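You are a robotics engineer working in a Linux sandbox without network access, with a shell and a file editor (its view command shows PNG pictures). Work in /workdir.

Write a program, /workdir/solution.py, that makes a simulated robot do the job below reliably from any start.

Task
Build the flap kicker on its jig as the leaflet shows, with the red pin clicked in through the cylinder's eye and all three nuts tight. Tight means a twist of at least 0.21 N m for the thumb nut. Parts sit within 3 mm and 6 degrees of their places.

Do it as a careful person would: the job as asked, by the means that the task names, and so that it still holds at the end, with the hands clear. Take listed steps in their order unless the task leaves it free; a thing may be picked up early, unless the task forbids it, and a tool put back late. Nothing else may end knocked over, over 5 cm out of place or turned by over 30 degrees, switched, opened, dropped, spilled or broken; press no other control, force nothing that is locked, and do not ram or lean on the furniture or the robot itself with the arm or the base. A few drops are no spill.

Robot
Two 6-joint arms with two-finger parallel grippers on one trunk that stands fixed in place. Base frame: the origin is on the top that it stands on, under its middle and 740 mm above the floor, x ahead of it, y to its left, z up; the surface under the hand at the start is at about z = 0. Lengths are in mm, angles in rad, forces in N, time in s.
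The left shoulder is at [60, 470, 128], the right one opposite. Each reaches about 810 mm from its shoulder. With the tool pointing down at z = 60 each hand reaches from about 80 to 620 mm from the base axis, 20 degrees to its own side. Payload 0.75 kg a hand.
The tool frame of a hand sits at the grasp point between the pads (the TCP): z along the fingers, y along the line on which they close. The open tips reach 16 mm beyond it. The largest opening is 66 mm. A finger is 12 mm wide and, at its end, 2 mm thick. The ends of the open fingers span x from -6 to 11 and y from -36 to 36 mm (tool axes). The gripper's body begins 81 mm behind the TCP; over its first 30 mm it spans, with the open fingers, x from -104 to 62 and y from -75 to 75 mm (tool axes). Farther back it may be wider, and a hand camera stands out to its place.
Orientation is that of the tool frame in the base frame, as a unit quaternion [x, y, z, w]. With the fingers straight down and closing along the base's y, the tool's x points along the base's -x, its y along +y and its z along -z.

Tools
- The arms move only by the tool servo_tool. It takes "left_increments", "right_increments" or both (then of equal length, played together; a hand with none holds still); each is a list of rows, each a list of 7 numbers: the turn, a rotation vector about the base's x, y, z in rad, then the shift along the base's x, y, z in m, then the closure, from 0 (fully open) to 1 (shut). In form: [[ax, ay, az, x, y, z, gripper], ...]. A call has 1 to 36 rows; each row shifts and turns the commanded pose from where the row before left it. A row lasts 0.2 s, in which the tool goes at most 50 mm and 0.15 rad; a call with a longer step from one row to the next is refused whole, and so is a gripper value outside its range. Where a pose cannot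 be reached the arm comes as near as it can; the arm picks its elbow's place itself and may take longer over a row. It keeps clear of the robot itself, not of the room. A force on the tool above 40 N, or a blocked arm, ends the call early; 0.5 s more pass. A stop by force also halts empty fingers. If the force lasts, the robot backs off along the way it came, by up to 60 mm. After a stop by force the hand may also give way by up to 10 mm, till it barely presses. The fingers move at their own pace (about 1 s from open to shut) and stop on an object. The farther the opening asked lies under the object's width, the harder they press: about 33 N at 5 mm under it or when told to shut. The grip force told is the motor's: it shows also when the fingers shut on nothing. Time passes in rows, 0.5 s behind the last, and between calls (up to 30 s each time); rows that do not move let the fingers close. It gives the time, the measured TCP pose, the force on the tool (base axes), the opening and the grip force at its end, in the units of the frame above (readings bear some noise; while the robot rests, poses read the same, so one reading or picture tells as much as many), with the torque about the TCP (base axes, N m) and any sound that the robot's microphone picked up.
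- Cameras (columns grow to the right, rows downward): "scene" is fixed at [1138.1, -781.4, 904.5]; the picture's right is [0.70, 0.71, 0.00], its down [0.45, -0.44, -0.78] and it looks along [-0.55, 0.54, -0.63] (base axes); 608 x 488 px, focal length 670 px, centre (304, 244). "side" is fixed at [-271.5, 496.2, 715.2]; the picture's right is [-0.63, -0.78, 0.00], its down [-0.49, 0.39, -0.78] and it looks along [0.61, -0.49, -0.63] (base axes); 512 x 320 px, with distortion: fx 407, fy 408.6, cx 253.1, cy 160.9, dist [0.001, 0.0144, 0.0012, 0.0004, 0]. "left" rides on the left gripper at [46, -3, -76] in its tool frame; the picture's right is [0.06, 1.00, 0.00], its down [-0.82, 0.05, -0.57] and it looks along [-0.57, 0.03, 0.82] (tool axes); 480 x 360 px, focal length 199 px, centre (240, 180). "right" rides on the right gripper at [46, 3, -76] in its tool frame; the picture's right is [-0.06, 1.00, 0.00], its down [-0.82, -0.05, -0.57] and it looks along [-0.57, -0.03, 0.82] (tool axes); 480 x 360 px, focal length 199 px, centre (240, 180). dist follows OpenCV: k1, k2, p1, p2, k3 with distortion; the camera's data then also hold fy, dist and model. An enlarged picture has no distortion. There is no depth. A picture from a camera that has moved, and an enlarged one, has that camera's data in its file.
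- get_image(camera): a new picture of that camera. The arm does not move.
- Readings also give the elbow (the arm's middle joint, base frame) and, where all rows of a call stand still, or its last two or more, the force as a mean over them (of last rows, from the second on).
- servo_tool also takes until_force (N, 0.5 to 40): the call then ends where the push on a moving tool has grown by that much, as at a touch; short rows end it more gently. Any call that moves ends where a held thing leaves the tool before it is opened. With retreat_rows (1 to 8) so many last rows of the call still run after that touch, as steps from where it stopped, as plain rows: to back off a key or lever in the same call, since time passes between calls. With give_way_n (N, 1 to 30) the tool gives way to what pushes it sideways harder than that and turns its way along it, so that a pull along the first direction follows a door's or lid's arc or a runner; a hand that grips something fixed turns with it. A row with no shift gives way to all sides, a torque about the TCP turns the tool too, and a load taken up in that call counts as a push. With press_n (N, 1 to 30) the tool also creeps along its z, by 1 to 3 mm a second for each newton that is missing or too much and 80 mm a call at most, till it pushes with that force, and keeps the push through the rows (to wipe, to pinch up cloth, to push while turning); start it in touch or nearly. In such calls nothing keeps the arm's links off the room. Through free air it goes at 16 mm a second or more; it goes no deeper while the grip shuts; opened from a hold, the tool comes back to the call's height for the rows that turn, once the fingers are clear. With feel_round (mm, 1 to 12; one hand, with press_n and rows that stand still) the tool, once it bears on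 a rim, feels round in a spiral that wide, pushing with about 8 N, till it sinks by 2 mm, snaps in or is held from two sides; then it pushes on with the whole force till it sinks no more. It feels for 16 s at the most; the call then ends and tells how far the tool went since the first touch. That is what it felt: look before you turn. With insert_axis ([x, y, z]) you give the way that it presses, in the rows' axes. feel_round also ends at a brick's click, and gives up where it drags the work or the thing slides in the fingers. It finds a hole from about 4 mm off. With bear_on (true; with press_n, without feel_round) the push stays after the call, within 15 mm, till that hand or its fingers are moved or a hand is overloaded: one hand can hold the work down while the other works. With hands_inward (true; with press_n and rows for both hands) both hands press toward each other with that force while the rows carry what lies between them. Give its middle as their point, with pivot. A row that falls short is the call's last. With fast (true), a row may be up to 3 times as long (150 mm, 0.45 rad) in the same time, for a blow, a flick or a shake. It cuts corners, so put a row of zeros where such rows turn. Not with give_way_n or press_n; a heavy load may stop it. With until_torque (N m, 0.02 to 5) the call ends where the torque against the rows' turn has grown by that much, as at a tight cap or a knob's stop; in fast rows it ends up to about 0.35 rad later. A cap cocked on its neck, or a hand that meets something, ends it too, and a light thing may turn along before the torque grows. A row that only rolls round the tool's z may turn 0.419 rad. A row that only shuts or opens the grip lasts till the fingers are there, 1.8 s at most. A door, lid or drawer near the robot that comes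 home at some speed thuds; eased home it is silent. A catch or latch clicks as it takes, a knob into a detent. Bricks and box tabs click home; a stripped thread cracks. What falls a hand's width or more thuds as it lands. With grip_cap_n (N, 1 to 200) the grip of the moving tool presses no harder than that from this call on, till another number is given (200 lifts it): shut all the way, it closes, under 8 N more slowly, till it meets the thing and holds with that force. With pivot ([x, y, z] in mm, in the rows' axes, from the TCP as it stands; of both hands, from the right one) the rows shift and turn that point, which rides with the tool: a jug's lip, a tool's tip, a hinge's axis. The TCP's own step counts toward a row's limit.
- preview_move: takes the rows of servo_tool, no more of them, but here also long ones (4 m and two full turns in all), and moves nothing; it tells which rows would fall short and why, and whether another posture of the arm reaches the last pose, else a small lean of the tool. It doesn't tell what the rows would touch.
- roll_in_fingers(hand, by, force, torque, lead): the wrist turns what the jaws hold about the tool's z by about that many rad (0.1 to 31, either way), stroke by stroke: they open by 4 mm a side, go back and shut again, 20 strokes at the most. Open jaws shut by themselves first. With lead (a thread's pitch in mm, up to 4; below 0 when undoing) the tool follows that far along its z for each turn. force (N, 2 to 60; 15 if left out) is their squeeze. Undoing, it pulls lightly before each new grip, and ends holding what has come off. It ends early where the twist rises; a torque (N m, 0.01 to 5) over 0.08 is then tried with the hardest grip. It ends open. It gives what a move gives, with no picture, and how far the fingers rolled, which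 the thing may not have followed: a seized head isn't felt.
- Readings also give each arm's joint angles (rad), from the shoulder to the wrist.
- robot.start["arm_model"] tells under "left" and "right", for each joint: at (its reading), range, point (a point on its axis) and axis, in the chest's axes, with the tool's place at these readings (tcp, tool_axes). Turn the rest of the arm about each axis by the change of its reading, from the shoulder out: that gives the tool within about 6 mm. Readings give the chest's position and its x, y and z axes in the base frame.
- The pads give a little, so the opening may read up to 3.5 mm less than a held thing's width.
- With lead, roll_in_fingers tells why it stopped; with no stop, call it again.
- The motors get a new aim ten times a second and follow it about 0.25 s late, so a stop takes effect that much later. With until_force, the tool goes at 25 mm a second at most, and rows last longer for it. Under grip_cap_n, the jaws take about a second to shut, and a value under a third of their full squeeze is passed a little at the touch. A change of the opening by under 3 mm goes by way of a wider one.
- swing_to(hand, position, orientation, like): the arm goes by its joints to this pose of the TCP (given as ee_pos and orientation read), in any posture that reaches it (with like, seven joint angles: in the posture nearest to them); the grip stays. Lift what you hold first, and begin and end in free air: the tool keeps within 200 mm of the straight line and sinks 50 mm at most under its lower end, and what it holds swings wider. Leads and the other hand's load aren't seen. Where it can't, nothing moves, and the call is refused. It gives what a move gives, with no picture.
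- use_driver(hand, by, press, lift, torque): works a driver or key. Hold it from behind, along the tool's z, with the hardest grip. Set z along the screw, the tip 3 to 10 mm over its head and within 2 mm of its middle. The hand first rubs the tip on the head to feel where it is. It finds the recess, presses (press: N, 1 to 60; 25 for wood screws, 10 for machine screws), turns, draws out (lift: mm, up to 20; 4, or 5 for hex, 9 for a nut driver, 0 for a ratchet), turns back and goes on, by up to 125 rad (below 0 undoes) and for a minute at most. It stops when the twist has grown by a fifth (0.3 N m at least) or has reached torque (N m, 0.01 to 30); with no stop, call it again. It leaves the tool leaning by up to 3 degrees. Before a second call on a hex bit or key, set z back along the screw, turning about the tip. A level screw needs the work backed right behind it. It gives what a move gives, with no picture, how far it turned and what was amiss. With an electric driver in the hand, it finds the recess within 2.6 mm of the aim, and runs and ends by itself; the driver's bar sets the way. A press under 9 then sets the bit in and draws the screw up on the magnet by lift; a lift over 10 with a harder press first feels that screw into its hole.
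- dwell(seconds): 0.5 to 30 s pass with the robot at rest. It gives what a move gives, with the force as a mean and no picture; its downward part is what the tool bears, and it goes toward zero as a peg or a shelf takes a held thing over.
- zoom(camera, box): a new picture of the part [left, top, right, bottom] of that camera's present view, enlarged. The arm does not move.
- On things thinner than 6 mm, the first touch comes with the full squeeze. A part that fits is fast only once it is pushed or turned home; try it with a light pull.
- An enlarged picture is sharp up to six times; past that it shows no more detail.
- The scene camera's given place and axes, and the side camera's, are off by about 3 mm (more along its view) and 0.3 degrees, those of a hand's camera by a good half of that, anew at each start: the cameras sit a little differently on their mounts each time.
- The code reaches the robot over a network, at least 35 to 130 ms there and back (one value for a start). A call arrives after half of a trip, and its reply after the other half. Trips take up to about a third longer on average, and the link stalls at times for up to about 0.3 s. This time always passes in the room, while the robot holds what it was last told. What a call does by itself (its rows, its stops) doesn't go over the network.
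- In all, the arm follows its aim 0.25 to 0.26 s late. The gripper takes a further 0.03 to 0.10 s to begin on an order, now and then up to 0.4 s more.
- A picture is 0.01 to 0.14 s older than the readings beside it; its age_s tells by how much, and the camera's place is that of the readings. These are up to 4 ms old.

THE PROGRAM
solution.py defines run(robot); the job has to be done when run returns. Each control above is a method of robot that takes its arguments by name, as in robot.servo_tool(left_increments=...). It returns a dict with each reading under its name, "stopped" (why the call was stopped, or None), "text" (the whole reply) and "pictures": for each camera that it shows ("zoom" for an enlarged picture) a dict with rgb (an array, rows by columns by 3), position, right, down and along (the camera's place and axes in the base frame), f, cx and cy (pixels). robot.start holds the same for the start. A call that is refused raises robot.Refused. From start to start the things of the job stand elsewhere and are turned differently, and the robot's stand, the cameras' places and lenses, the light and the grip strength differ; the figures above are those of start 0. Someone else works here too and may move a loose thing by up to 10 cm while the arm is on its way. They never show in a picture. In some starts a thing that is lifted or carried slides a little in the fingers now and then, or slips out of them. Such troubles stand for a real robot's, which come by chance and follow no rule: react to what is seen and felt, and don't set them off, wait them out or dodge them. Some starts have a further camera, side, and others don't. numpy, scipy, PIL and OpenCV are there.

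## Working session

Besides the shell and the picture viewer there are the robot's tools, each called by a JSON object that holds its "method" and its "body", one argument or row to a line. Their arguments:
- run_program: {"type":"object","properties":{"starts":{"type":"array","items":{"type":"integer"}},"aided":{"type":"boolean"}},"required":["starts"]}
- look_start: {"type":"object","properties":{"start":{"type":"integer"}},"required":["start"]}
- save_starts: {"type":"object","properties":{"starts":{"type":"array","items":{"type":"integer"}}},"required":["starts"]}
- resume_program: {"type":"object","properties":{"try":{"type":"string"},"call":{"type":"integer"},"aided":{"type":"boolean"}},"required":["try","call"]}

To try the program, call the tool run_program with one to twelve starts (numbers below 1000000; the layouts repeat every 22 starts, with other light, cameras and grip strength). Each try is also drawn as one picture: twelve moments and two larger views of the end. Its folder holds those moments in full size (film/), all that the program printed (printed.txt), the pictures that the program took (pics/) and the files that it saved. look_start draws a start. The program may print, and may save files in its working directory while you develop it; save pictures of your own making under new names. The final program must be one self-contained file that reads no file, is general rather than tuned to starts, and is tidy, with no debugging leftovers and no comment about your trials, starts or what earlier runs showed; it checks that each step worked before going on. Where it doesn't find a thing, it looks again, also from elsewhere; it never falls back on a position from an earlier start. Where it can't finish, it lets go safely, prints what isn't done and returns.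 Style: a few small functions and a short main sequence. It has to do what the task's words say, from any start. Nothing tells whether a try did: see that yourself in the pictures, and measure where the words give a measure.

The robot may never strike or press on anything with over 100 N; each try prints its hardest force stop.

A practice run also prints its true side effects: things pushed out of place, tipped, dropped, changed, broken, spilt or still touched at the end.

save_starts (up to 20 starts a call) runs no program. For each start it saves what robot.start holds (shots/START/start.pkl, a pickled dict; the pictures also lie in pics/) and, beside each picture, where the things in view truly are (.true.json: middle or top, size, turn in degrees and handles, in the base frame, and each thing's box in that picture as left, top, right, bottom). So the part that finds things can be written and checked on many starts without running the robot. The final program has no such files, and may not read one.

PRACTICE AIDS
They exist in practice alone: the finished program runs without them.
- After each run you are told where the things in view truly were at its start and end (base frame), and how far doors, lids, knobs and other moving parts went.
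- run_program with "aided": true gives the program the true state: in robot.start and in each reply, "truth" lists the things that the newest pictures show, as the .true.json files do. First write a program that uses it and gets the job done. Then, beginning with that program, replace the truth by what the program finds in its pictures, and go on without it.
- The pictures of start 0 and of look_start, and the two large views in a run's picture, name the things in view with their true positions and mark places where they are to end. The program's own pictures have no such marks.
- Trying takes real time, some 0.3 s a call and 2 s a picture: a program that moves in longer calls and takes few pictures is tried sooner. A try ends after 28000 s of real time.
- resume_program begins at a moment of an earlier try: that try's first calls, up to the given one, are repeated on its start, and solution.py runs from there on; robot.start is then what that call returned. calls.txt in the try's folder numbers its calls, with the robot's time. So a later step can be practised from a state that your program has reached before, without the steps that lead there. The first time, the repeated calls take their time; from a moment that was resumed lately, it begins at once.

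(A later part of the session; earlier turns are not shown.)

```bash
cd /workdir; ls; ls src dev; wc -l src/*.py
```

```text
dev
pics
runs
shots
solution.py
src
start0
dev:
__pycache__
ba.py
ba_init.py
ba_out.pkl
ba_pts.py
ba_run.py
build.sh
cal0.pkl
calib_d.py
geo.py
harness.py
jigs.pkl
jigsearch_g.py
kin.py
leaflet_mosaic.png
lg.sh
lib0.py
load.py
main.py
meas.py
meas2.py
meas3.py
mont.py
res.sh
resume.py
spy.py
t_bolt.py
t_det.py
t_det2.py
t_j.py
t_j2.py
t_j3.py
t_loose.py
t_mos.py
t_plan.py
t_play.py
t_play2.py
t_play3.py
t_survey.py
truth.py
v0.py
whole.py

src:
10_geometry.py
20_shapes.py
30_arm.py
40_vision.py
50_plan.py
60_calib.py
65_parts.py
70_world.py
75_grips.py
78_look.py
80_handling.py
85_fasten.py
90_run.py
  150 src/10_geometry.py
  203 src/20_shapes.py
  163 src/30_arm.py
  198 src/40_vision.py
  125 src/50_plan.py
   73 src/60_calib.py
   90 src/65_parts.py
   85 src/70_world.py
   66 src/75_grips.py
   96 src/78_look.py
  131 src/80_handling.py
   91 src/85_fasten.py
   13 src/90_run.py
 1484 total
```

```bash
cd /workdir; cat src/10_geometry.py src/20_shapes.py src/30_arm.py
```

```text
"""Builds the flap kicker on its jig with two arms and their hand cameras.

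Lengths are in mm, angles in rad. Poses are 4 x 4 matrices in the jig's frame: its origin lies on
the table under the knee of the lower plate, x points away from the robot and z up.
"""
import itertools
from collections import namedtuple

import cv2
import numpy as np
from numpy.linalg import inv, norm
from scipy.optimize import least_squares
from scipy.spatial import ConvexHull
from scipy.spatial.transform import Rotation

X, Y, Z = range(3)
DEGREE = np.pi / 180


class Trouble(Exception):
    """A step has not worked."""


# ---------------------------------------------------------------- geometry

def shift(x=0, y=0, z=0):
    T = np.eye(4)
    T[:3, 3] = x, y, z
    return T


def turn(axis, angle):
    """A turn about one axis, or a stack of them for an array of angles."""
    T = np.tile(np.eye(4), np.shape(angle) + (1, 1))
    i, j = (axis + 1) % 3, (axis + 2) % 3
    T[..., i, i] = T[..., j, j] = np.cos(angle)
    T[..., j, i], T[..., i, j] = np.sin(angle), -np.sin(angle)
    return T


def to_vector(T):
    return np.r_[Rotation.from_matrix(T[:3, :3]).as_rotvec(), T[:3, 3]]


def to_pose(vector):
    T = shift(*vector[3:])
    T[:3, :3] = Rotation.from_rotvec(vector[:3]).as_matrix()
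    return T


def carry(T, points):
    """The points moved by a pose, or by each of a stack of poses."""
    moved = np.atleast_2d(points) @ np.swapaxes(T[..., :3, :3], -1, -2) + T[..., None, :3, 3]
    return moved[..., 0, :] if np.ndim(points) == 1 else moved


def circle(radius, count=16):
    angles = (np.arange(count) + 0.5) * 2 * np.pi / count
    return radius * np.c_[np.cos(angles), np.sin(angles)]


def rectangle(x0, x1, y0, y1, chamfer=0):
    c = chamfer
    if not c:
        return np.array([(x0, y0), (x1, y0), (x1, y1), (x0, y1)], float)
    return np.array([(x0 + c, y0), (x1 - c, y0), (x1, y0 + c), (x1, y1 - c),
                     (x1 - c, y1), (x0 + c, y1), (x0, y1 - c), (x0, y0 + c)], float)


def at_height(xy, z):
    return np.c_[xy, np.full(len(xy), z)]


def segment(a, b, pitch):
    """Points along a line, each followed by the line's direction."""
    a, b = np.array(a, float), np.array(b, float)
    count = max(2, int(norm(b - a) / pitch))
    share = (np.arange(count)[:, None] + 0.5) / count
    return np.c_[a + share * (b - a), np.tile((b - a) / norm(b - a), (count, 1))]


class Shape:
    """A rigid thing: its sharp edges, its round sides, its convex solids and its coloured spots."""

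    def __init__(self, pitch=1.5):
        self.pitch, self.edges, self.spots = pitch, np.zeros((0, 6)), np.zeros((0, 3))
        self.barrels, self.solids, self.planes, self.colours = [], [], [], []

    def line(self, a, b):
        self.edges = np.r_[self.edges, segment(a, b, self.pitch)]

    def outline(self, corners, z, frame=shift()):
        corners = carry(frame, at_height(corners, z))
        for a, b in zip(corners, np.roll(corners, -1, 0)):
            self.line(a, b)

    def rim(self, radius, z, frame=shift()):
        unit = circle(1, max(12, int(2 * np.pi * radius / self.pitch)))
        tangents = at_height(unit[:, ::-1] * [-1, 1], 0) @ frame[:3, :3].T
        self.edges = np.r_[self.edges, np.c_[carry(frame, at_height(radius * unit, z)), tangents]]

    def hull(self, points):
        self.solids.append(np.array(points, float))
        self.planes.append(np.unique(ConvexHull(points).equations.round(6), axis=0))

    def prism(self, corners, z0, z1, frame=shift()):
        self.hull(carry(frame, np.r_[at_height(corners, z0), at_height(corners, z1)]))

    def barrel(self, radius, z0, z1, frame=shift()):
        self.barrels.append((radius, z0, z1, frame))
        self.prism(circle(radius), z0, z1, frame)

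    def paint(self, colour, xy, z, frame=shift()):
        self.spots = np.r_[self.spots, carry(frame, at_height(xy, z))]
        self.colours += [colour] * len(xy)

    def include(self, other, T):
        self.edges = np.r_[self.edges, np.c_[carry(T, other.edges[:, :3]), other.edges[:, 3:] @ T[:3, :3].T]]
        self.barrels += [(*size, T @ frame) for *size, frame in other.barrels]
        for solid in other.solids:
            self.hull(carry(T, solid))

    def contains(self, points, margin):
        return np.any([(points @ planes[:, :3].T + planes[:, 3]).max(1) < margin for planes in self.planes], 0)

    def hides(self, points, eye, margin=-0.4):
        """Which of the points the solids hide from the eye."""
        hidden = np.zeros(len(points), bool)
        for planes in self.planes:
            gap = points @ planes[:, :3].T + planes[:, 3] - margin
            slope = (eye - points) @ planes[:, :3].T + 1e-9
            enters = np.where(slope < 0, -gap / slope, 0).max(1)
            hidden |= enters < np.where(slope > 0, -gap / slope, 1).min(1)
        return hidden

    def seen_from(self, eye):
        """The edges and outlines that show from the eye."""
        edges = [self.edges]
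        for radius, z0, z1, frame in self.barrels:
            x, y, _ = carry(inv(frame), eye)
            spread = np.arccos(radius / max(radius, np.hypot(x, y)))
            for side in turn(Z, np.arctan2(y, x) + np.array([spread, -spread])):
                edges.append(segment(*carry(frame @ side, [(radius, 0, z0), (radius, 0, z1)]), self.pitch))
        edges = np.vstack(edges)
        return edges[~self.hides(edges[:, :3], eye)]

    def corners(self):
        return np.vstack(self.solids)


# ---------------------------------------------------------------- the things of the job

LEFT_LEG = [(28, 0), (82, 138), (76, 150), (50, 150), (36, 138), (-28, 0)]
RIGHT_LEG = [(-28, 0), (26, -138), (40, -150), (66, -150), (72, -138), (28, 0)]
BIG_HOLE, PIN_HOLE, POST = shift(52, 122), shift(12.7, 30.1), shift(147.7, -40.5)
STUDS = [shift(32.3, 76.1), shift(10, -28), shift(45.3, -126)]
DOWELS = [shift(23, -63.9), shift(31.5, -87.9)]
RAM_AXIS = PIN_HOLE @ turn(Z, np.arctan2(*(POST - PIN_HOLE)[[Y, X], 3]))
LOWER_TOP, UPPER_TOP, STUD_TOP = 30, 64, 79.2


def add_plate(shape, z):
    for height in (z, z + 8):
        shape.outline(LEFT_LEG + RIGHT_LEG[1:-1], height)
    for leg in (LEFT_LEG, RIGHT_LEG):
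        shape.prism(leg, z, z + 8)
    along = np.linspace(-135, 135, 28)
    for across in (-14, 14):
        shape.paint("blue", np.c_[across + abs(along) * np.where(along > 0, 0.43, 0.355), along], z + 8)
    shape.pitch = 2
    shape.rim(10.5, z + 8, BIG_HOLE)
    shape.rim(4.5, z + 8, PIN_HOLE)


def jig_shape():
    shape = Shape(4)
    base = rectangle(-25, 175, -170, 170, 12)
    shape.outline(base, 12)
    shape.prism(base, 0, 12)
    add_plate(shape, LOWER_TOP - 8)
    pegs = [(stud, 4, STUD_TOP) for stud in STUDS] + [(dowel, 3, 45.7) for dowel in DOWELS] + [(POST, 4, 52)]
    for frame, radius, top in pegs:
        shape.barrel(radius, 12, top - 1, frame)
        shape.rim(radius - 1, top, frame)
    shape.barrel(6, LOWER_TOP, 55, STUDS[2])
    for x, y in rectangle(-10.5, 160.5, -155, 155):
        shape.prism(circle(4.8, 8), 12, 17, shift(x, y))
    shape.prism(rectangle(59, 73, -15, 15), 12, 29, RAM_AXIS)
    shape.prism(rectangle(116, 132, -13, 13), 12, 29, RAM_AXIS)
    for side in (1, -1):
        shape.prism(rectangle(59, 73, 15 * side, 21 * side), 12, 38, RAM_AXIS)
    return shape


def plate_shape():
    shape = Shape(4)
    add_plate(shape, 0)
    for stud in STUDS:
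        shape.rim(4.5, 8, stud)
    return shape


def tube_shape(radius, bore, height, colour):
    shape = Shape()
    shape.barrel(radius, 0, height)
    for z in (0.2, height - 0.2):
        shape.rim(0.97 * radius, z)
        shape.rim(bore + 0.35, z)
    for z in (0, height):
        shape.paint(colour, circle((radius + bore) / 2), z)
    for z in (0.25 * height, 0.75 * height):
        shape.paint(colour, circle(radius), z)
    return shape


def bush_shape():
    shape = Shape()
    shape.barrel(17, 7, 33)
    shape.barrel(10, 1.6, 38.4)
    shape.prism(circle(8.6), 0, 40)
    for side in (1, -1):
        for radius, z in ((17, 13), (10, 18.4), (8.6, 20), (5.9, 20)):
            shape.rim(radius, 20 + side * z)
        shape.paint("gold", circle(14), 20 + side * 13)
        shape.paint("gold", circle(17), 20 + side * 7)
    return shape


def nut_shape():
    shape = Shape()
    shape.prism(circle(13), 5, 17)
    shape.prism(circle(14.7), 5, 15.5)
    shape.prism(circle(8), 0, 5)
    shape.rim(13.05, 17)
    shape.rim(4.6, 16.7)
    shape.paint("grey", circle(9), 17)
    return shape


def finger_shape():
    """The origin lies between the two holes; the blade points along -y."""
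    shape = Shape()
    block = rectangle(-21.7, 21.7, -8.76, 8.76, 2.9)
    blade = np.array([(-3.87, -8.76), (-3.87, -39.1), (-8.65, -50.9), (-19.5, -60.1),
                      (-15.75, -65.5), (-2, -55.5), (3.87, -39.3), (3.87, -8.76)])
    shape.prism(block, 0, 25)
    for k in range(3):
        shape.prism(blade[[k, k + 1, 6 - k, 7 - k]], 0, 25)
    for z in (0, 25):
        shape.outline(block, z)
        for a, b in zip(blade, blade[1:]):
            shape.line([*a, z], [*b, z])
        for x in (-12.7, 12.7):
            shape.rim(3.6, z, shift(x))
        shape.paint("grey", np.c_[np.zeros(8), np.linspace(4, -36, 8)], z)
    for x, y in (*block, *blade[3:5]):
        shape.line((x, y, 0), (x, y, 25))
    for x in (-3.87, 3.87):
        shape.paint("grey", np.c_[np.full(4, x), np.linspace(-14, -36, 4)], 12.5)
    shape.paint("grey", np.c_[np.linspace(-15, 15, 4), np.full(4, -8.76)], 12.5)
    return shape


def cylinder_shape():
    """The origin lies under the rod's eye; the rear eye lies along +x."""
    shape = Shape(2)
    for eye in (shift(), shift(152.5)):
        shape.barrel(11, 8, 20, eye)
        for radius, z in ((11, 20), (5, 19.6), (11, 8)):
            shape.rim(radius, z, eye)
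    for block in (shift(64), shift(129)):
        shape.prism(rectangle(-8, 8, -14, 14), 0, 28, block)
        shape.outline(rectangle(-7.8, 7.8, -13.7, 13.7), 27.7, block)
        shape.outline(rectangle(-7.8, 7.8, -13.7, 13.7), 0.3, block)
        for x, y in rectangle(-7.8, 7.8, -13.7, 13.7):
            shape.line(*carry(block, [(x, y, 0), (x, y, 28)]))
        shape.barrel(5, 28, 34.5, block)
        shape.rim(4.9, 34.5, block)
        shape.paint("blue", circle(2, 8), 35, block)
        shape.paint("blue", circle(5, 8), 32, block)
        shape.paint("dark", rectangle(-4, 4, -10, 10), 28, block)
        shape.paint("dark", rectangle(-4, 4, -14, 14), 14, block)
    lengthwise = shift(z=14) @ turn(Y, np.pi / 2)
    shape.barrel(13, 72, 121, lengthwise)
    shape.barrel(4, 20, 56, lengthwise)
    return shape


def pin_shape():
    """The origin lies under the head; the shaft points along -z."""
    shape = Shape()
    shape.barrel(9, 0.5, 15)
    shape.rim(8.7, 0)
    shape.rim(8.4, 15.8)
    shape.barrel(4, -39, 0)
    shape.rim(2.2, -45.8)
    shape.prism(circle(2.2), -46, -39)
    for z in (4, 8, 12):
        shape.paint("red", circle(9), z)
    shape.paint("red", circle(5), 16)
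    return shape


def block_shape():
    shape = Shape(2)
    top = rectangle(-24.5, 24.5, -24.5, 24.5, 4)
    shape.outline(top, 34)
    shape.rim(4.7, 34)
    shape.prism(top, 0, 34)
    shape.paint("gold", circle(18), 34)
    return shape


def rest_shape():
    """The plywood rest, in the frame of the plate that lies on it."""
    shape = Shape()
    shape.prism(rectangle(-21, 81, -97, 97), -18, -9)
    for side in (1, -1):
        shape.prism(rectangle(-21, 81, 82 * side, 97 * side), -18, 0)
    return shape


def leaflet_shape():
    """The origin lies in the middle of the board's foot."""
    shape = Shape(3)
    shape.line((0, -210, 0), (0, 210, 0))
    for y in (-210, 210):
        shape.line((0, y, 0), (15, y, 30))
    shape.hull([(x, y, z) for x, z in ((1, 0), (195, 0), (140, 268), (133, 268)) for y in (-225, 225)])
    return shape


def robot_shape():
    """The mast and the feet of the arms, in the robot's frame."""
    shape = Shape()
    shape.prism(circle(52), 0, 80)
    shape.prism(circle(28), 0, 900)
    for side in (1, -1):
        foot = shift(SHOULDER[X], side * SHOULDER[Y])
        shape.prism(circle(108), 0, 25, foot)
        shape.prism(circle(70), 0, 150, foot)
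        shape.prism(rectangle(-210, -60, -55, 55), 0, 70, foot)
    return shape


def unseen_shape():
    """Room left for what has not been seen yet: low parts anywhere, the leaflet behind the jig."""
    shape = Shape()
    shape.prism(rectangle(-400, 700, -900, 900), 0, 90)
    shape.prism(rectangle(260, 700, -900, 900), 0, 270)
    return shape


# ---------------------------------------------------------------- arms

SHOULDER, UPPER_ARM, FOREARM, WRIST = (60, 470, 127.9), (59.55, 0, 300), 300, 199.7
LOWEST = np.array([-2.4, -1.2, 0.55, -1.9, 0.3, -2.95])
HIGHEST = np.array([2.4, 1.18, 2.75, 1.9, 2.12, 2.95])
FRICTION = np.array([4, 12, 5, 1.5, 1.2, 5]) / 1000  # how far each joint trails its motor's aim
FULL_OPENING = 66
DOWN = turn(Y, np.pi)
PAD = np.array([3, 0, 11])  # the middle of the fingertips' pads, in the tool's frame


def links(q, side):
    """The frames of the elbow, the wrist and the tool at these joint angles."""
    q = np.moveaxis(q, -1, 0)
    shoulder = shift(*np.multiply(SHOULDER, (1, side, 1))) @ turn(Z, -side * q[0]) @ turn(Y, q[1])
    elbow = shoulder @ shift(*UPPER_ARM) @ turn(Y, q[2])
    wrist = elbow @ shift(z=FOREARM) @ turn(Z, -side * q[3]) @ turn(Y, q[4])
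    return elbow, wrist, wrist @ shift(z=WRIST) @ turn(Z, -side * q[5])


def joints_for(T, side):
    """The joint angles for tool poses. Out of reach, the elbow is stretched past its limit."""
    x, y, z = np.moveaxis(T[..., :3, 3] - WRIST * T[..., :3, 2] - np.multiply(SHOULDER, (1, side, 1)), -1, 0)
    upper, crook = norm(UPPER_ARM), np.arctan2(UPPER_ARM[X], UPPER_ARM[Z])
    bend = np.arccos(np.clip((x * x + y * y + z * z - upper ** 2 - FOREARM ** 2) / (2 * upper * FOREARM), -1, 0.98))
    waist = np.arctan2(y, x)
    rise = np.arctan2(np.hypot(x, y), z) - np.arctan2(FOREARM * np.sin(bend), upper + FOREARM * np.cos(bend))
    M = turn(Y, -rise - bend) @ turn(Z, -waist) @ T
    return np.stack([-side * waist, rise - crook, bend + crook, -side * np.arctan2(M[..., 1, 2], M[..., 0, 2]),
                     np.arccos(np.clip(M[..., 2, 2], -1, 1)), -side * np.arctan2(M[..., 2, 1], -M[..., 2, 0])], -1)


def finger_corners(opening, side):
    """The lower and the upper solid of one gripper finger, in the tool's frame."""
    tip = at_height(rectangle(-1.65, 8.4, 0.3, 1.6), 16.4)
    middle = at_height(rectangle(-18, 18, 4.6, 21), -28)
    root = at_height(rectangle(-28, 26, 6, 36), -48)
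    top = at_height(rectangle(-28, 26, 6, 40), -80)
    place = lambda *rings: (np.vstack(rings) + (0, opening / 2, 0)) * (1, side, 1)
    return place(tip, middle), place(middle, root, top)


def gripper_shape(opening):
    """The fingers, with the edges that the hand's own camera sees against the table."""
    shape = Shape(1.5)
    for side in (1, -1):
        for solid in finger_corners(opening, side):
            shape.hull(solid)
        a, b, c, d, e = (np.array([(8.37, 0.3, 16.39), (-1.65, 0.3, 16.39), (-17.75, 4.69, -30),
                                   (8.37, 1.62, 16.39), (16.6, 19.85, -25)]) + (0, opening / 2, 0)) * (1, side, 1)
        for line in ((a, b), (b, c), (d, e)):
            shape.line(*line)
    return shape


def sag(q):
    """How far ahead of each joint its motor has to aim to bear the arm's weight."""
    elbow, wrist, tool = (T[X, 3] for T in links(q * (0, 1, 1, 1, 1, 1), 1))
    hand, forearm = tool - wrist, wrist - elbow + 0.3 * (tool - wrist)
    return -np.array([0, 53 * (elbow - SHOULDER[X]) + 32 * forearm, 34 * forearm, 0, 40 * hand, 0]) / 1e6


class Arm:
    """One arm: what it has learned about its own errors, where it is, and how it moves.

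    A motor's aim is the wanted angle, plus the sag, a learned bias, and the friction in the joint's heading.
    """

    def __init__(self, robot, name):
        self.robot, self.name, self.side = robot, name, 1 if name == "left" else -1
        self.base, self.offsets, self.bias = shift(-250), np.zeros(6), np.zeros(6)
        self.read(robot.start)
        self.mount = self.first_mount = inv(self.tool()) @ self.base @ camera_place(robot.start["pictures"][name])
        self.closure, self.parked = 0.0, False
        self.reset(self.q)

    def read(self, reply):
        tool = links(np.delete(reply[self.name + "_joint angles"], 2), self.side)[-1]
        tool[:3, 3] = reply[self.name + "_ee_pos"]
        self.q, self.opening = joints_for(tool, self.side), reply[self.name + "_gripper_width"]
        self.reply = reply

    def tool(self, q=None):
        return self.base @ links((self.q if q is None else q) + self.offsets, self.side)[-1]

    def joints(self, tool):
        return joints_for(inv(self.base) @ tool, self.side) - self.offsets

    def reset(self, q):
        """In free air: sets the motors' aim outright, so that it is known again."""
        tool = links(q + sag(q), self.side)[-1]
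        self.read(self.robot.swing_to(hand=self.name, position=tool[:3, 3].tolist(), like=np.insert(q, 2, 0).tolist(),
                                      orientation=Rotation.from_matrix(tool[:3, :3]).as_quat().tolist()))
        self.aim, self.heading, self.wanted = q + sag(q), np.zeros(6), self.q

    def send(self, aims, **options):
        """Leads the motors' aim through these joint angles."""
        self.parked = False
        for first in range(0, len(aims), 36):
            poses = links(np.vstack([self.aim, aims[first:first + 36]]), self.side)[-1]
            rows = [[*to_vector(b @ inv(a))[:3], *(b - a)[:3, 3] / 1000, self.closure] for a, b in zip(poses, poses[1:])]
            reply = self.robot.servo_tool(**{self.name + "_increments": np.array(rows).tolist()}, **options)
            self.read(reply)
            self.aim = aims[first:first + 36][-1]
            if reply["stopped"] or "out of reach" in reply["text"]:
                self.aim, self.heading, self.wanted = self.q, np.zeros(6), self.q
                raise Trouble(f"the {self.name} arm was stopped: {reply['stopped'] or 'out of reach'}")

    def follow(self, path, learn=0.0, **options):
        """Passes through joint angles, and takes this share of the miss at the end into the bias."""
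        aims, last = [], self.q
        for q in path:
            moved = abs(q - last) > 0.0018
            self.heading, last = np.where(moved, np.sign(q - last), self.heading), np.where(moved, q, last)
            aims.append(q + sag(q) + self.bias + self.heading * FRICTION)
        self.wanted = path[-1]
        self.send(aims, **options)
        self.bias = np.clip(self.bias + learn * (self.wanted - self.q), -0.03, 0.03)

    def go(self, *vias):
        """Moves along straight lines in joint space, easing in and out."""
        knots = np.vstack([self.q, *vias])
        dense = np.vstack([np.linspace(a, b, 20) for a, b in zip(knots, knots[1:])])
        tools = self.tool(dense)
        effort = np.maximum(norm(np.diff(tools[:, :3, 3], axis=0), axis=1) / 34,
                            norm(np.diff(tools[:, :3, :3], axis=0), axis=(1, 2)) / 0.16)
        done = np.r_[0, np.cumsum(effort + 1e-9)]
        pace = np.ones(int(done[-1]) + 4)
        pace[:2], pace[-2:] = (0.3, 0.7), (0.5, 0.2)
        self.follow(np.stack([np.interp(np.cumsum(pace) / pace.sum() * done[-1], done, q) for q in dense.T], 1), 0.4)

    def glide(self, tool, step=3, learn=0.0, **options):
        """Moves along a straight line to a pose close by, so many mm in each row."""
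        start = self.tool(self.wanted)
        way = to_vector(inv(start) @ tool)
        rows = int(max(norm(way[3:]) / step, norm(way[:3]) / 0.04)) + 1
        self.follow([self.joints(start @ to_pose(way * (k + 1) / rows)) for k in range(rows)], learn, **options)

    def approach(self, tools):
        """In free air: passes through poses on one line, and learns from each how far it trails."""
        for k, tool in enumerate(tools):
            self.glide(tool, 3 if k else 8, learn=max(0.4, 0.75 - 0.2 * k))

    def wiggle(self):
        """Circles with the wrist, whose joints have the least friction."""
        angles = np.arange(18)[:, None] * np.pi / 3
        waves = np.cos(angles * (0, 0, 0, 1, 1, 0.6) + (0, 0, 0, 0, np.pi / 2, 0)) * (0, 0, 0, 1, 1, 1.2)
        self.send([*(self.aim + np.linspace(0.007, 0.018, 18)[:, None] * waves), self.aim])

    def miss(self, tool):
        """How far the fingertips are from where this pose has them."""
        return carry(self.tool(), PAD) - carry(tool, PAD)

    def rise(self, height):
        self.go(np.clip(self.joints(shift(z=height) @ self.tool()), LOWEST - 0.1, HIGHEST + 0.05))

    def grip(self, opening, move=True):
        """Sets the fingers' opening, now or along with the next move."""
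        self.closure = float(np.clip(1 - opening / FULL_OPENING, 0, 1))
        if move:
            self.send([self.aim] * 3)
```

```bash
cd /workdir; cat src/40_vision.py src/50_plan.py src/60_calib.py
```

```text
# ---------------------------------------------------------------- vision

VIEW_SIZE = np.array([480, 360])


def camera_place(shot):
    T = shift(*shot["position"])
    T[:3, :3] = Rotation.from_matrix(np.transpose([shot["right"], shot["down"], shot["along"]])).as_matrix()
    return T


def sample(image, pixels):
    pixels = np.clip(pixels - 0.5, -9, 9999).astype(np.float32)
    return cv2.remap(image, pixels[..., 0], pixels[..., 1], cv2.INTER_LINEAR, borderMode=cv2.BORDER_REPLICATE)


class Picture:
    """A picture from a hand camera, with the camera's place and what may block its view."""

    def __init__(self, arm, shot):
        self.arm, self.q, self.gripper = arm, arm.q, gripper_shape(arm.opening)
        self.f, self.centre = shot["f"], np.array([shot["cx"], shot["cy"]])
        self.size = np.array(shot["rgb"].shape[1::-1])
        self.rgb = cv2.GaussianBlur(shot["rgb"].astype(np.float32), (0, 0), 0.7)
        self.tone = 16 * np.sqrt(self.rgb)

    @property
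    def tool(self):
        return self.arm.tool(self.q)

    @property
    def place(self):
        return self.tool @ self.arm.mount

    def project(self, points):
        """The pixels and depths of points."""
        seen = carry(inv(self.place), points)
        return self.centre + self.f * seen[..., :2] / np.maximum(seen[..., 2:], 1), seen[..., 2]

    def shows(self, points, blockers):
        pixels, depth = self.project(points)
        shown = np.all((pixels > 3) & (pixels < self.size - 3), -1) & (depth > 20)
        for shape, T in blockers:
            back = inv(T)
            shown[shown] = ~shape.hides(carry(back, points[shown]), carry(back, self.place[:3, 3]), 0.5)
        return shown


def snap(arm, points=None, margin=0.0):
    """A picture from the hand's camera, enlarged to these points and a margin around them."""
    if points is None:
        return Picture(arm, arm.robot.get_image(camera=arm.name)["pictures"][arm.name])
    lens = arm.robot.start["pictures"][arm.name]
    seen = carry(inv(arm.tool() @ arm.mount), points)
    scale = lens["f"] / np.maximum(seen[:, 2:], 20)
    pixels = seen[:, :2] * scale + (lens["cx"], lens["cy"])
    low, high = (np.clip(p, 0, VIEW_SIZE) for p in ((pixels - margin * scale).min(0), (pixels + margin * scale).max(0)))
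    size = np.ceil(np.clip(((high - low) / VIEW_SIZE).max(), 1 / 6, 0.99) * 120) * VIEW_SIZE / 120
    corner = np.clip((low + high - size) / 2, 0, VIEW_SIZE - size).round()
    box = [int(v) for v in (*corner, *corner + size)]
    return Picture(arm, arm.robot.zoom(camera=arm.name, box=box)["pictures"]["zoom"])


def find_edges(picture, pixels, normals, reach):
    """How far along each normal the clearest edge within reach lies, and how strong it is."""
    steps = np.arange(-np.ceil(reach) - 1, np.ceil(reach) + 1.1, 0.5)
    lines = pixels[:, None] + steps[:, None] * normals[:, None]
    along = (normals[:, ::-1] * [1, -1])[:, None]
    profile = sum(sample(picture.tone, lines + k * along) for k in (-1.2, 0, 1.2)) / 3
    slope = norm(profile[:, 2:] - profile[:, :-2], axis=-1) / np.sqrt(3)
    a, b, c, steps = slope[:, :-2], slope[:, 1:-1], slope[:, 2:], steps[2:-2]
    peaks = b * ((b >= a) & (b > c))
    best = np.argmax(np.sqrt(peaks) * np.exp(-0.5 * (steps / reach) ** 2), 1)
    a, b, c, peaks = (v[np.arange(len(pixels)), best] for v in (a, b, c, peaks))
    return steps[best] + 0.25 * np.clip((a - c) / np.minimum(a - 2 * b + c, -1e-6), -2, 2), peaks


def fit(shape, T, picture, spread, reaches, blockers=(), about=None):
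    """Moves a shape until its edges lie on those in the picture.

    spread tells how far the pose may be off (three turns and three shifts, in the frame about);
    reaches are the distances at which edges are sought, round by round.
    Gives the pose, the share of the edges that were found, and the information gained.
    """
    about = T if about is None else about
    start, total, prior = T, np.zeros(6), np.diag(1 / np.square(spread))
    edges = shape.seen_from(carry(inv(T), picture.place[:3, 3]))
    edges = edges[picture.shows(carry(T, edges[:, :3]), blockers)]
    if len(edges) < 12:
        return T, 0.0, 0 * prior
    for reach in reaches:
        points = carry(T, edges[:, :3])
        pixels, depth = picture.project(points)
        tangents = picture.project(points + 0.1 * edges[:, 3:] @ T[:3, :3].T)[0] - pixels
        normals = tangents[:, ::-1] * [1, -1] / (norm(tangents, axis=1, keepdims=True) + 1e-9)
        reach = max(1.8, reach * picture.f / np.median(depth))
        gaps, strength = find_edges(picture, pixels, normals, reach)
        pull = np.c_[normals * picture.f, -np.sum(normals * (pixels - picture.centre), 1)] / depth[:, None]
        pull = pull @ picture.place[:3, :3].T @ about[:3, :3]
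        J = np.c_[np.cross(carry(inv(about), points), pull), pull]
        trust, step = np.clip(strength / 2 - 0.35, 0, 1), np.zeros(6)
        for _ in range(6):
            miss = (gaps - J @ step) / (reach / 2.5)
            weight = trust / (1 + miss ** 2) ** 2 / reach ** 2
            information = J.T @ (weight[:, None] * J)
            step = np.linalg.solve(information + prior, J.T @ (weight * gaps) - prior @ total)
        total += step
        T = about @ to_pose(total) @ inv(about) @ start
    return T, np.mean(trust * (abs(miss) < 1.8)), information


COLOURS = {
    "blue": lambda r, g, b: b > 1.7 * r + 0.1,
    "red": lambda r, g, b: r > 1.9 * g + 0.1,
    "gold": lambda r, g, b: (r > 1.5 * b + 0.05) & (r < 1.9 * g),
    "dark": lambda r, g, b: r + g + b < 1.7,
    "grey": lambda r, g, b: (r + g + b > 1.7) & (r < 1.3 * b) & (b < 1.3 * r),
}


def free_view(picture):
    """Weights for the pixels that fade out toward the picture's border and the gripper's fingers."""
    free = np.pad(np.ones(picture.size[::-1] - 2, np.uint8), 1)
    for solid in picture.gripper.solids:
        pixels = picture.project(carry(picture.tool, solid))[0]
        cv2.fillConvexPoly(free, cv2.convexHull(np.clip(pixels, -3e4, 3e4).astype(np.int32)), 0)
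    return np.clip((cv2.distanceTransform(free, cv2.DIST_L2, 3) - 4) / 25, 0, 1)


class TopView:
    """Pictures merged into views from straight above, one for each height that is asked for."""
    DIRECTIONS = 12

    def __init__(self, pictures, low, high, cell=1.5):
        self.cell, self.layers = cell, {}
        self.pictures = [(picture, free_view(picture)) for picture in pictures]
        self.xy = np.stack(np.meshgrid(*(np.arange(a, b, cell) for a, b in zip(low, high)), indexing="ij"), -1)

    def layer(self, z):
        """For this height: in percent, where edges of each direction run and where each colour shows."""
        if z not in self.layers:
            sums = np.zeros(self.xy.shape[:2] + (6,), np.float32)
            for picture, free in self.pictures:
                self.merge(picture, free, z, sums)
            cos, sin, *colour, seen = np.moveaxis(sums / (sums[..., 5:] + 1e-4), -1, 0)
            layer = {name: test(*colour) & (seen > 0.5) for name, test in COLOURS.items()}
            for k, angle in enumerate(np.arange(self.DIRECTIONS) * 2 * np.pi / self.DIRECTIONS):
                layer[k] = cos * np.cos(angle) + sin * np.sin(angle)
            self.layers[z] = {name: (100 * field).astype(np.int8) for name, field in layer.items()}
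        return self.layers[z]

    def merge(self, picture, free, z, sums):
        coarse = self.xy[::8, ::8]
        cells = 8 * np.argwhere(sample(free, picture.project(np.insert(coarse, 2, z, -1))[0]) > 0)
        if not len(cells):
            return
        window = tuple(slice(max(0, a - 8), b + 8) for a, b in zip(cells.min(0), cells.max(0)))
        points = np.insert(self.xy[window], 2, z, -1)
        pixels, depth = picture.project(points)
        rays = picture.place[:3, 3] - points
        weight = sample(free, pixels) * (depth > 20) * (rays[..., Z] / norm(rays, axis=-1)) ** 6
        tone = sample(picture.tone, pixels)
        dx, dy = cv2.Sobel(tone, -1, 0, 1) / 8, cv2.Sobel(tone, -1, 1, 0) / 8
        xx, yy, xy = ((a * b) @ np.full(3, 1 / 3, np.float32) for a, b in ((dx, dx), (dy, dy), (dx, dy)))
        edges = np.dstack([yy - xx, -2 * xy]) / (xx + yy + 6)[..., None]
        colour = (tone / np.percentile(picture.tone[::4, ::4], 65, axis=(0, 1))) ** 2
        sums[window] += np.dstack([edges, colour, np.ones(weight.shape)]) * weight[..., None]

    def agreement(self, names, points):
        """For each place of the view, the mean of these layers at these points around it."""
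        total = np.zeros(self.xy.shape[:2], np.int16)
        h, w = total.shape
        for name, (i, j), z in zip(names, (points[:, :2] / self.cell).round().astype(int), points[:, Z]):
            total[max(0, -i):h - max(0, i), max(0, -j):w - max(0, j)] += \
                self.layer(3 * round(z / 3))[name][max(0, i):h - max(0, -i), max(0, j):w - max(0, -j)]
        return total / np.float32(100 * max(1, len(points)))

    def search(self, shape, rest, yaws, allowed):
        """The best score and the pose of a shape that rests so and is turned by one of the yaws."""
        eye = carry(inv(rest), (0, 0, 1e4))
        edges = shape.seen_from(eye)
        up = rest[Z, :3]
        edges = edges[~shape.hides(edges[:, :3] + 6.5 * up, eye, 0.7) & (abs(edges[:, 3:] @ up) < 0.8)]
        edges = edges[::len(edges) // 200 + 1]
        shown = ~shape.hides(shape.spots + 1.5 * up, eye, 0.5)
        colours, spots = np.array(shape.colours)[shown], shape.spots[shown]
        poses = turn(Z, np.array(yaws) * DEGREE) @ rest
        best, which = np.full(self.xy.shape[:2], -1.0), np.zeros(self.xy.shape[:2], int)
        for k, T in enumerate(poses):
            x, y, _ = (edges[:, 3:] @ T[:3, :3].T).T
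            directions = (np.arctan2(y, x) / np.pi * self.DIRECTIONS).round().astype(int) % self.DIRECTIONS
            score = self.agreement(directions, carry(T, edges[:, :3])) + 0.5 * self.agreement(colours, carry(T, spots))
            which[score > best] = k
            best = np.maximum(best, score)
        cell = np.unravel_index(np.where(allowed, best, -1).argmax(), best.shape)
        return best[cell], shift(*self.xy[cell]) @ poses[which[cell]]


# ---------------------------------------------------------------- keeping clear

def skin(solid, pitch):
    """Points on the surface of a solid that is given as two rings of corners, one above the other."""
    low, high = np.split(np.array(solid, float), 2)
    rings = np.linspace(low, high, int(norm(high - low, axis=1).max() / pitch) + 2)
    return np.vstack([np.linspace(a, b, int(norm(b - a) / pitch) + 2)[1:]
                      for ring in rings for a, b in zip(ring, np.roll(ring, -1, 0))])


def box_skin(x0, x1, y, z0, z1, pitch=16):
    corners = rectangle(x0, x1, -y, y)
    return skin(np.r_[at_height(corners, z0), at_height(corners, z1)], pitch)


HAND_BODY = np.vstack([box_skin(-28, 28, 82, -105, -68), box_skin(28, 68, 28, -100, -66),
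                       box_skin(-118, -28, 33, -140, -88), box_skin(-42, 42, 52, -230, -120, 40)])
ELBOW_TO_WRIST = box_skin(-40, 40, 40, 0, FOREARM, 50)
DICE = np.random.default_rng(0)


def hand_points(opening):
    points = [HAND_BODY]
    for side in (1, -1):
        lower, upper = finger_corners(opening, side)
        points += [skin(lower, 6), skin(upper[:8], 12)]
    return np.vstack(points)


class Room:
    """Height maps of what stands on the table, grown by margins, and what it costs to be within each."""
    MARGINS, COSTS, CELL, HALF = (1, 4, 8, 14, 24), (1000, 4, 1.5, 0.6, 0.2), 2, 1000

    def __init__(self, placed):
        count = 2 * self.HALF // self.CELL
        height = np.full((count, count), -99, np.float32)
        for shape, T in placed:
            for solid, planes in zip(shape.solids, shape.planes):
                corners, planes = carry(T, solid), planes @ inv(T)
                (i0, j0), (i1, j1) = self.cells(corners.min(0)), self.cells(corners.max(0)) + 1
                xy = np.moveaxis(np.mgrid[i0:i1, j0:j1], 0, -1) * self.CELL - self.HALF
                up = planes[:, Z] + 1e-7
                z = -(xy @ planes[:, :2].T + planes[:, 3]) / up
                top, bottom = z[..., up > 0].min(-1), z[..., up < 0].max(-1)
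                height[i0:i1, j0:j1] = np.maximum(height[i0:i1, j0:j1], np.where(top > bottom, top, -99))
        self.maps = np.array([cv2.dilate(height, cv2.getStructuringElement(cv2.MORPH_ELLIPSE, (m | 1, m | 1))) + m
                              for m in self.MARGINS]).reshape(len(self.MARGINS), -1)

    def cells(self, points):
        return ((np.clip(points[..., :2], -self.HALF, self.HALF - 4) + self.HALF) / self.CELL + 0.5).astype(int)

    def heights(self, xy):
        """How high things stand at these places."""
        return np.maximum(self.maps[1, self.cells(xy) @ (2 * self.HALF // self.CELL, 1)] - self.MARGINS[1], 0)

    def crowding(self, points):
        """What it costs to have these points where they are; there is one cost for each set of points."""
        cells, z = self.cells(points) @ (2 * self.HALF // self.CELL, 1), points[..., Z]
        near = (z < self.maps[:, cells]).any(-1)
        return np.tensordot(self.COSTS, near, 1) + 1000 * (z < 1).any(-1)


def strain(arm, tools):
    """How awkward the arm's postures are for these tool poses; 1000 or more where it cannot reach."""
    q = arm.joints(tools)
    slack = np.minimum(q - LOWEST, HIGHEST - q)
    return (np.exp(-np.maximum(slack, 0) / 0.15).sum(-1) + 0.12 * q[..., 5] ** 2 + 0.5 * q[..., 3] ** 2
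            + 1000 * (slack < 0).any(-1))


def rate(arm, tools, room, points):
    """The cost of each tool pose: its posture, and how close these points of the hand come to anything."""
    cost = strain(arm, tools)
    for part in np.array_split(np.flatnonzero(cost < 1000), len(tools) // 300 + 1):
        elbows = arm.base @ links(arm.joints(tools[part]), arm.side)[0]
        cost[part] += room.crowding(carry(tools[part], points)) + room.crowding(carry(elbows, ELBOW_TO_WRIST))
    return cost


def travel(arm, tool, room, load=np.zeros((0, 3))):
    """Takes the hand, and the points of its load, to a pose on the lowest route that is clear."""
    goal, points = arm.joints(tool), np.vstack([hand_points(max(arm.opening, (1 - arm.closure) * FULL_OPENING)), load])

    def crowding(path):
        elbows, _, tools = (arm.base @ T for T in links(path + arm.offsets, arm.side))
        return room.crowding(carry(tools, points)) + room.crowding(carry(elbows, ELBOW_TO_WRIST))

    def route(height, detour=None):
        top = max(arm.tool()[Z, 3], tool[Z, 3]) + height
        vias = [arm.joints(shift(z=max(0, top - T[Z, 3])) @ T) for T in (arm.tool(), tool)]
        if detour is not None:
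            vias.insert(1, np.mean(vias, 0) + detour)
        knots = [arm.q, *np.clip(vias, np.minimum(LOWEST, np.minimum(arm.q, goal)), HIGHEST), goal]
        path = np.vstack([np.linspace(a, b, int(abs(b - a).max() / 0.03) + 1) for a, b in zip(knots, knots[1:])])
        return crowding(path).sum() + 0.02 * len(path), knots[1:]

    heights = (-999, 0, 30, 60, 100, 150, 240)
    routes = [route(height) for height in heights]
    if min(cost for cost, _ in routes) > 1000:
        routes += [route(DICE.choice(heights), DICE.normal(0, (0.4, 0.3, 0.3, 0.3, 0.3, 0.8))) for _ in range(80)]
    arm.go(*min(routes, key=lambda pair: pair[0])[1])


def attitudes(headings, pitches, rolls=(0,)):
    """Tool attitudes: the fingers point down, tipped ahead by pitch and sideways by roll (degrees)."""
    h, p, r = np.transpose(list(itertools.product(headings, pitches, rolls))) * DEGREE
    return turn(Z, h) @ turn(Y, -p) @ turn(X, r) @ DOWN


SIGHT_LINE = np.array([-0.22, 0, 0.975])  # in the tool's frame: the middle of the camera's free view


def viewpoint(arm, target, distance, room, extra=lambda tools: 0):
    """A good tool pose for looking at a point, from straight above if it can be had."""
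    tools = attitudes(range(0, 360, 15), range(-30, 50, 10), range(-40, 41, 10))
    sight = tools[:, :3, :3] @ SIGHT_LINE
    tools[:, :3, 3] = target - distance * sight - tools[:, :3, :3] @ arm.mount[:3, 3]
    cost = strain(arm, tools) + 12 * (1 + sight[:, Z]) + 0.7 * abs(arm.joints(tools) - arm.q).max(1) + extra(tools)
    few = np.argsort(cost)[:200]
    cost = cost[few] + 3 * (rate(arm, tools[few], room, hand_points(arm.opening)) - strain(arm, tools[few]))
    if cost.min() >= 1000:
        raise Trouble(f"the {arm.name} hand cannot look at {np.round(target)}")
    return tools[few[cost.argmin()]]


# ---------------------------------------------------------------- calibration

JIG = jig_shape()
JIG_MIDDLE = np.array([55, 0, 30])
TILT, SLIDE = 0.003, 1.0  # how far a calibrated camera may be off


def find_mount(arm):
    """Finds where the camera sits on the hand from where it sees the open fingers."""
    picture = Picture(arm, arm.robot.start["pictures"][arm.name])
    fingers = gripper_shape(arm.opening)
    fingers.planes = []
    T, found, _ = fit(fingers, arm.tool(), picture, [TILT] * 3 + [3] * 3, (6, 4, 2, 1, 0.5, 0.5), about=picture.place)
    if found > 0.6:
        arm.mount = arm.first_mount = inv(T) @ picture.place


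def sight_jig(picture, span, turns):
    """Where the jig shows that the camera really stood, and how sure that is; None if it is not seen."""
    view = TopView([picture], (-span - 30, -span - 175), (span + 180, span + 175), 2 + span // 150)
    score, T = view.search(JIG, shift(), turns, norm(view.xy, axis=-1) < span)
    T, found, information = fit(JIG, T, picture, [0.05] * 3 + [15] * 3, (5, 4, 3, 2, 1.5, 1, 0.7, 0.7),
                                [(picture.gripper, picture.tool)], picture.place)
    if found < 0.45:
        return None
    doubt = inv(information + 1e-6 * np.eye(6)) + np.diag(np.square([0.0017] * 3 + [0.4] * 3))
    return picture.q, inv(T) @ picture.place, np.linalg.cholesky(inv(doubt)).T


def adjust(arm, sightings):
    """Fits the arm's base, its joints' offsets and its camera's mount to sightings of the jig."""
    spread = np.array([0.002, 0.002, 1, 500, 500, 1] + [1e-4, 0.007, 0.007, 0.05, 0.05, 0.05] + [TILT] * 3 + [0.7] * 3)

    def misses(x):
        arm.base, arm.offsets, arm.mount = to_pose(x[:6]), x[6:12], arm.first_mount @ to_pose(x[12:])
        return np.concatenate([x / spread] + [weight @ to_vector(inv(arm.tool(q) @ arm.mount) @ place)
                                              for q, place, weight in sightings])

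    guess = np.r_[to_vector(arm.base), arm.offsets, to_vector(inv(arm.first_mount) @ arm.mount)]
    result = least_squares(misses, guess, x_scale=np.minimum(spread, [0.02] * 3 + [9] * 3 + [1] * 12), loss="soft_l1", f_scale=2, max_nfev=25)
    return norm(misses(result.x)[18:].reshape(-1, 6), axis=1)


def unseen_room(arm):
    return Room([(unseen_shape(), shift()), (robot_shape(), arm.base)])


def calibrate(arm):
    """Looks at the jig from several postures to learn where it stands and how the arm errs."""
    room = unseen_room(arm)
    for aside in (0, 150, -150):
        travel(arm, viewpoint(arm, JIG_MIDDLE + (0, aside, 0), 450, room), room)
        first = sight_jig(snap(arm, JIG_MIDDLE + [(0, aside, 0)], 300), 250, range(-40, 41, 4))
        if first:
            break
    else:
        raise Trouble("the jig is not to be seen")
    adjust(arm, [first])
    pictures, room = [], unseen_room(arm)
    for _ in range(9):
        def sameness(tools):
            seen = np.array([first[0]] + [picture.q for picture in pictures])
            return -5 * norm((arm.joints(tools)[:, None] - seen) * (3, 1.5, 1, 1, 0.5, 0.2), axis=-1).min(1)

        travel(arm, viewpoint(arm, JIG_MIDDLE, 330, room, sameness), room)
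        pictures.append(snap(arm, JIG.corners(), 10))
        sightings = [s for s in (sight_jig(picture, 40, range(-6, 7, 2)) for picture in pictures) if s]
        misses = adjust(arm, sightings or [first])
        if np.sum(misses < 5) >= 4:
            return
    raise Trouble(f"the {arm.name} arm's views of the jig do not agree")
```

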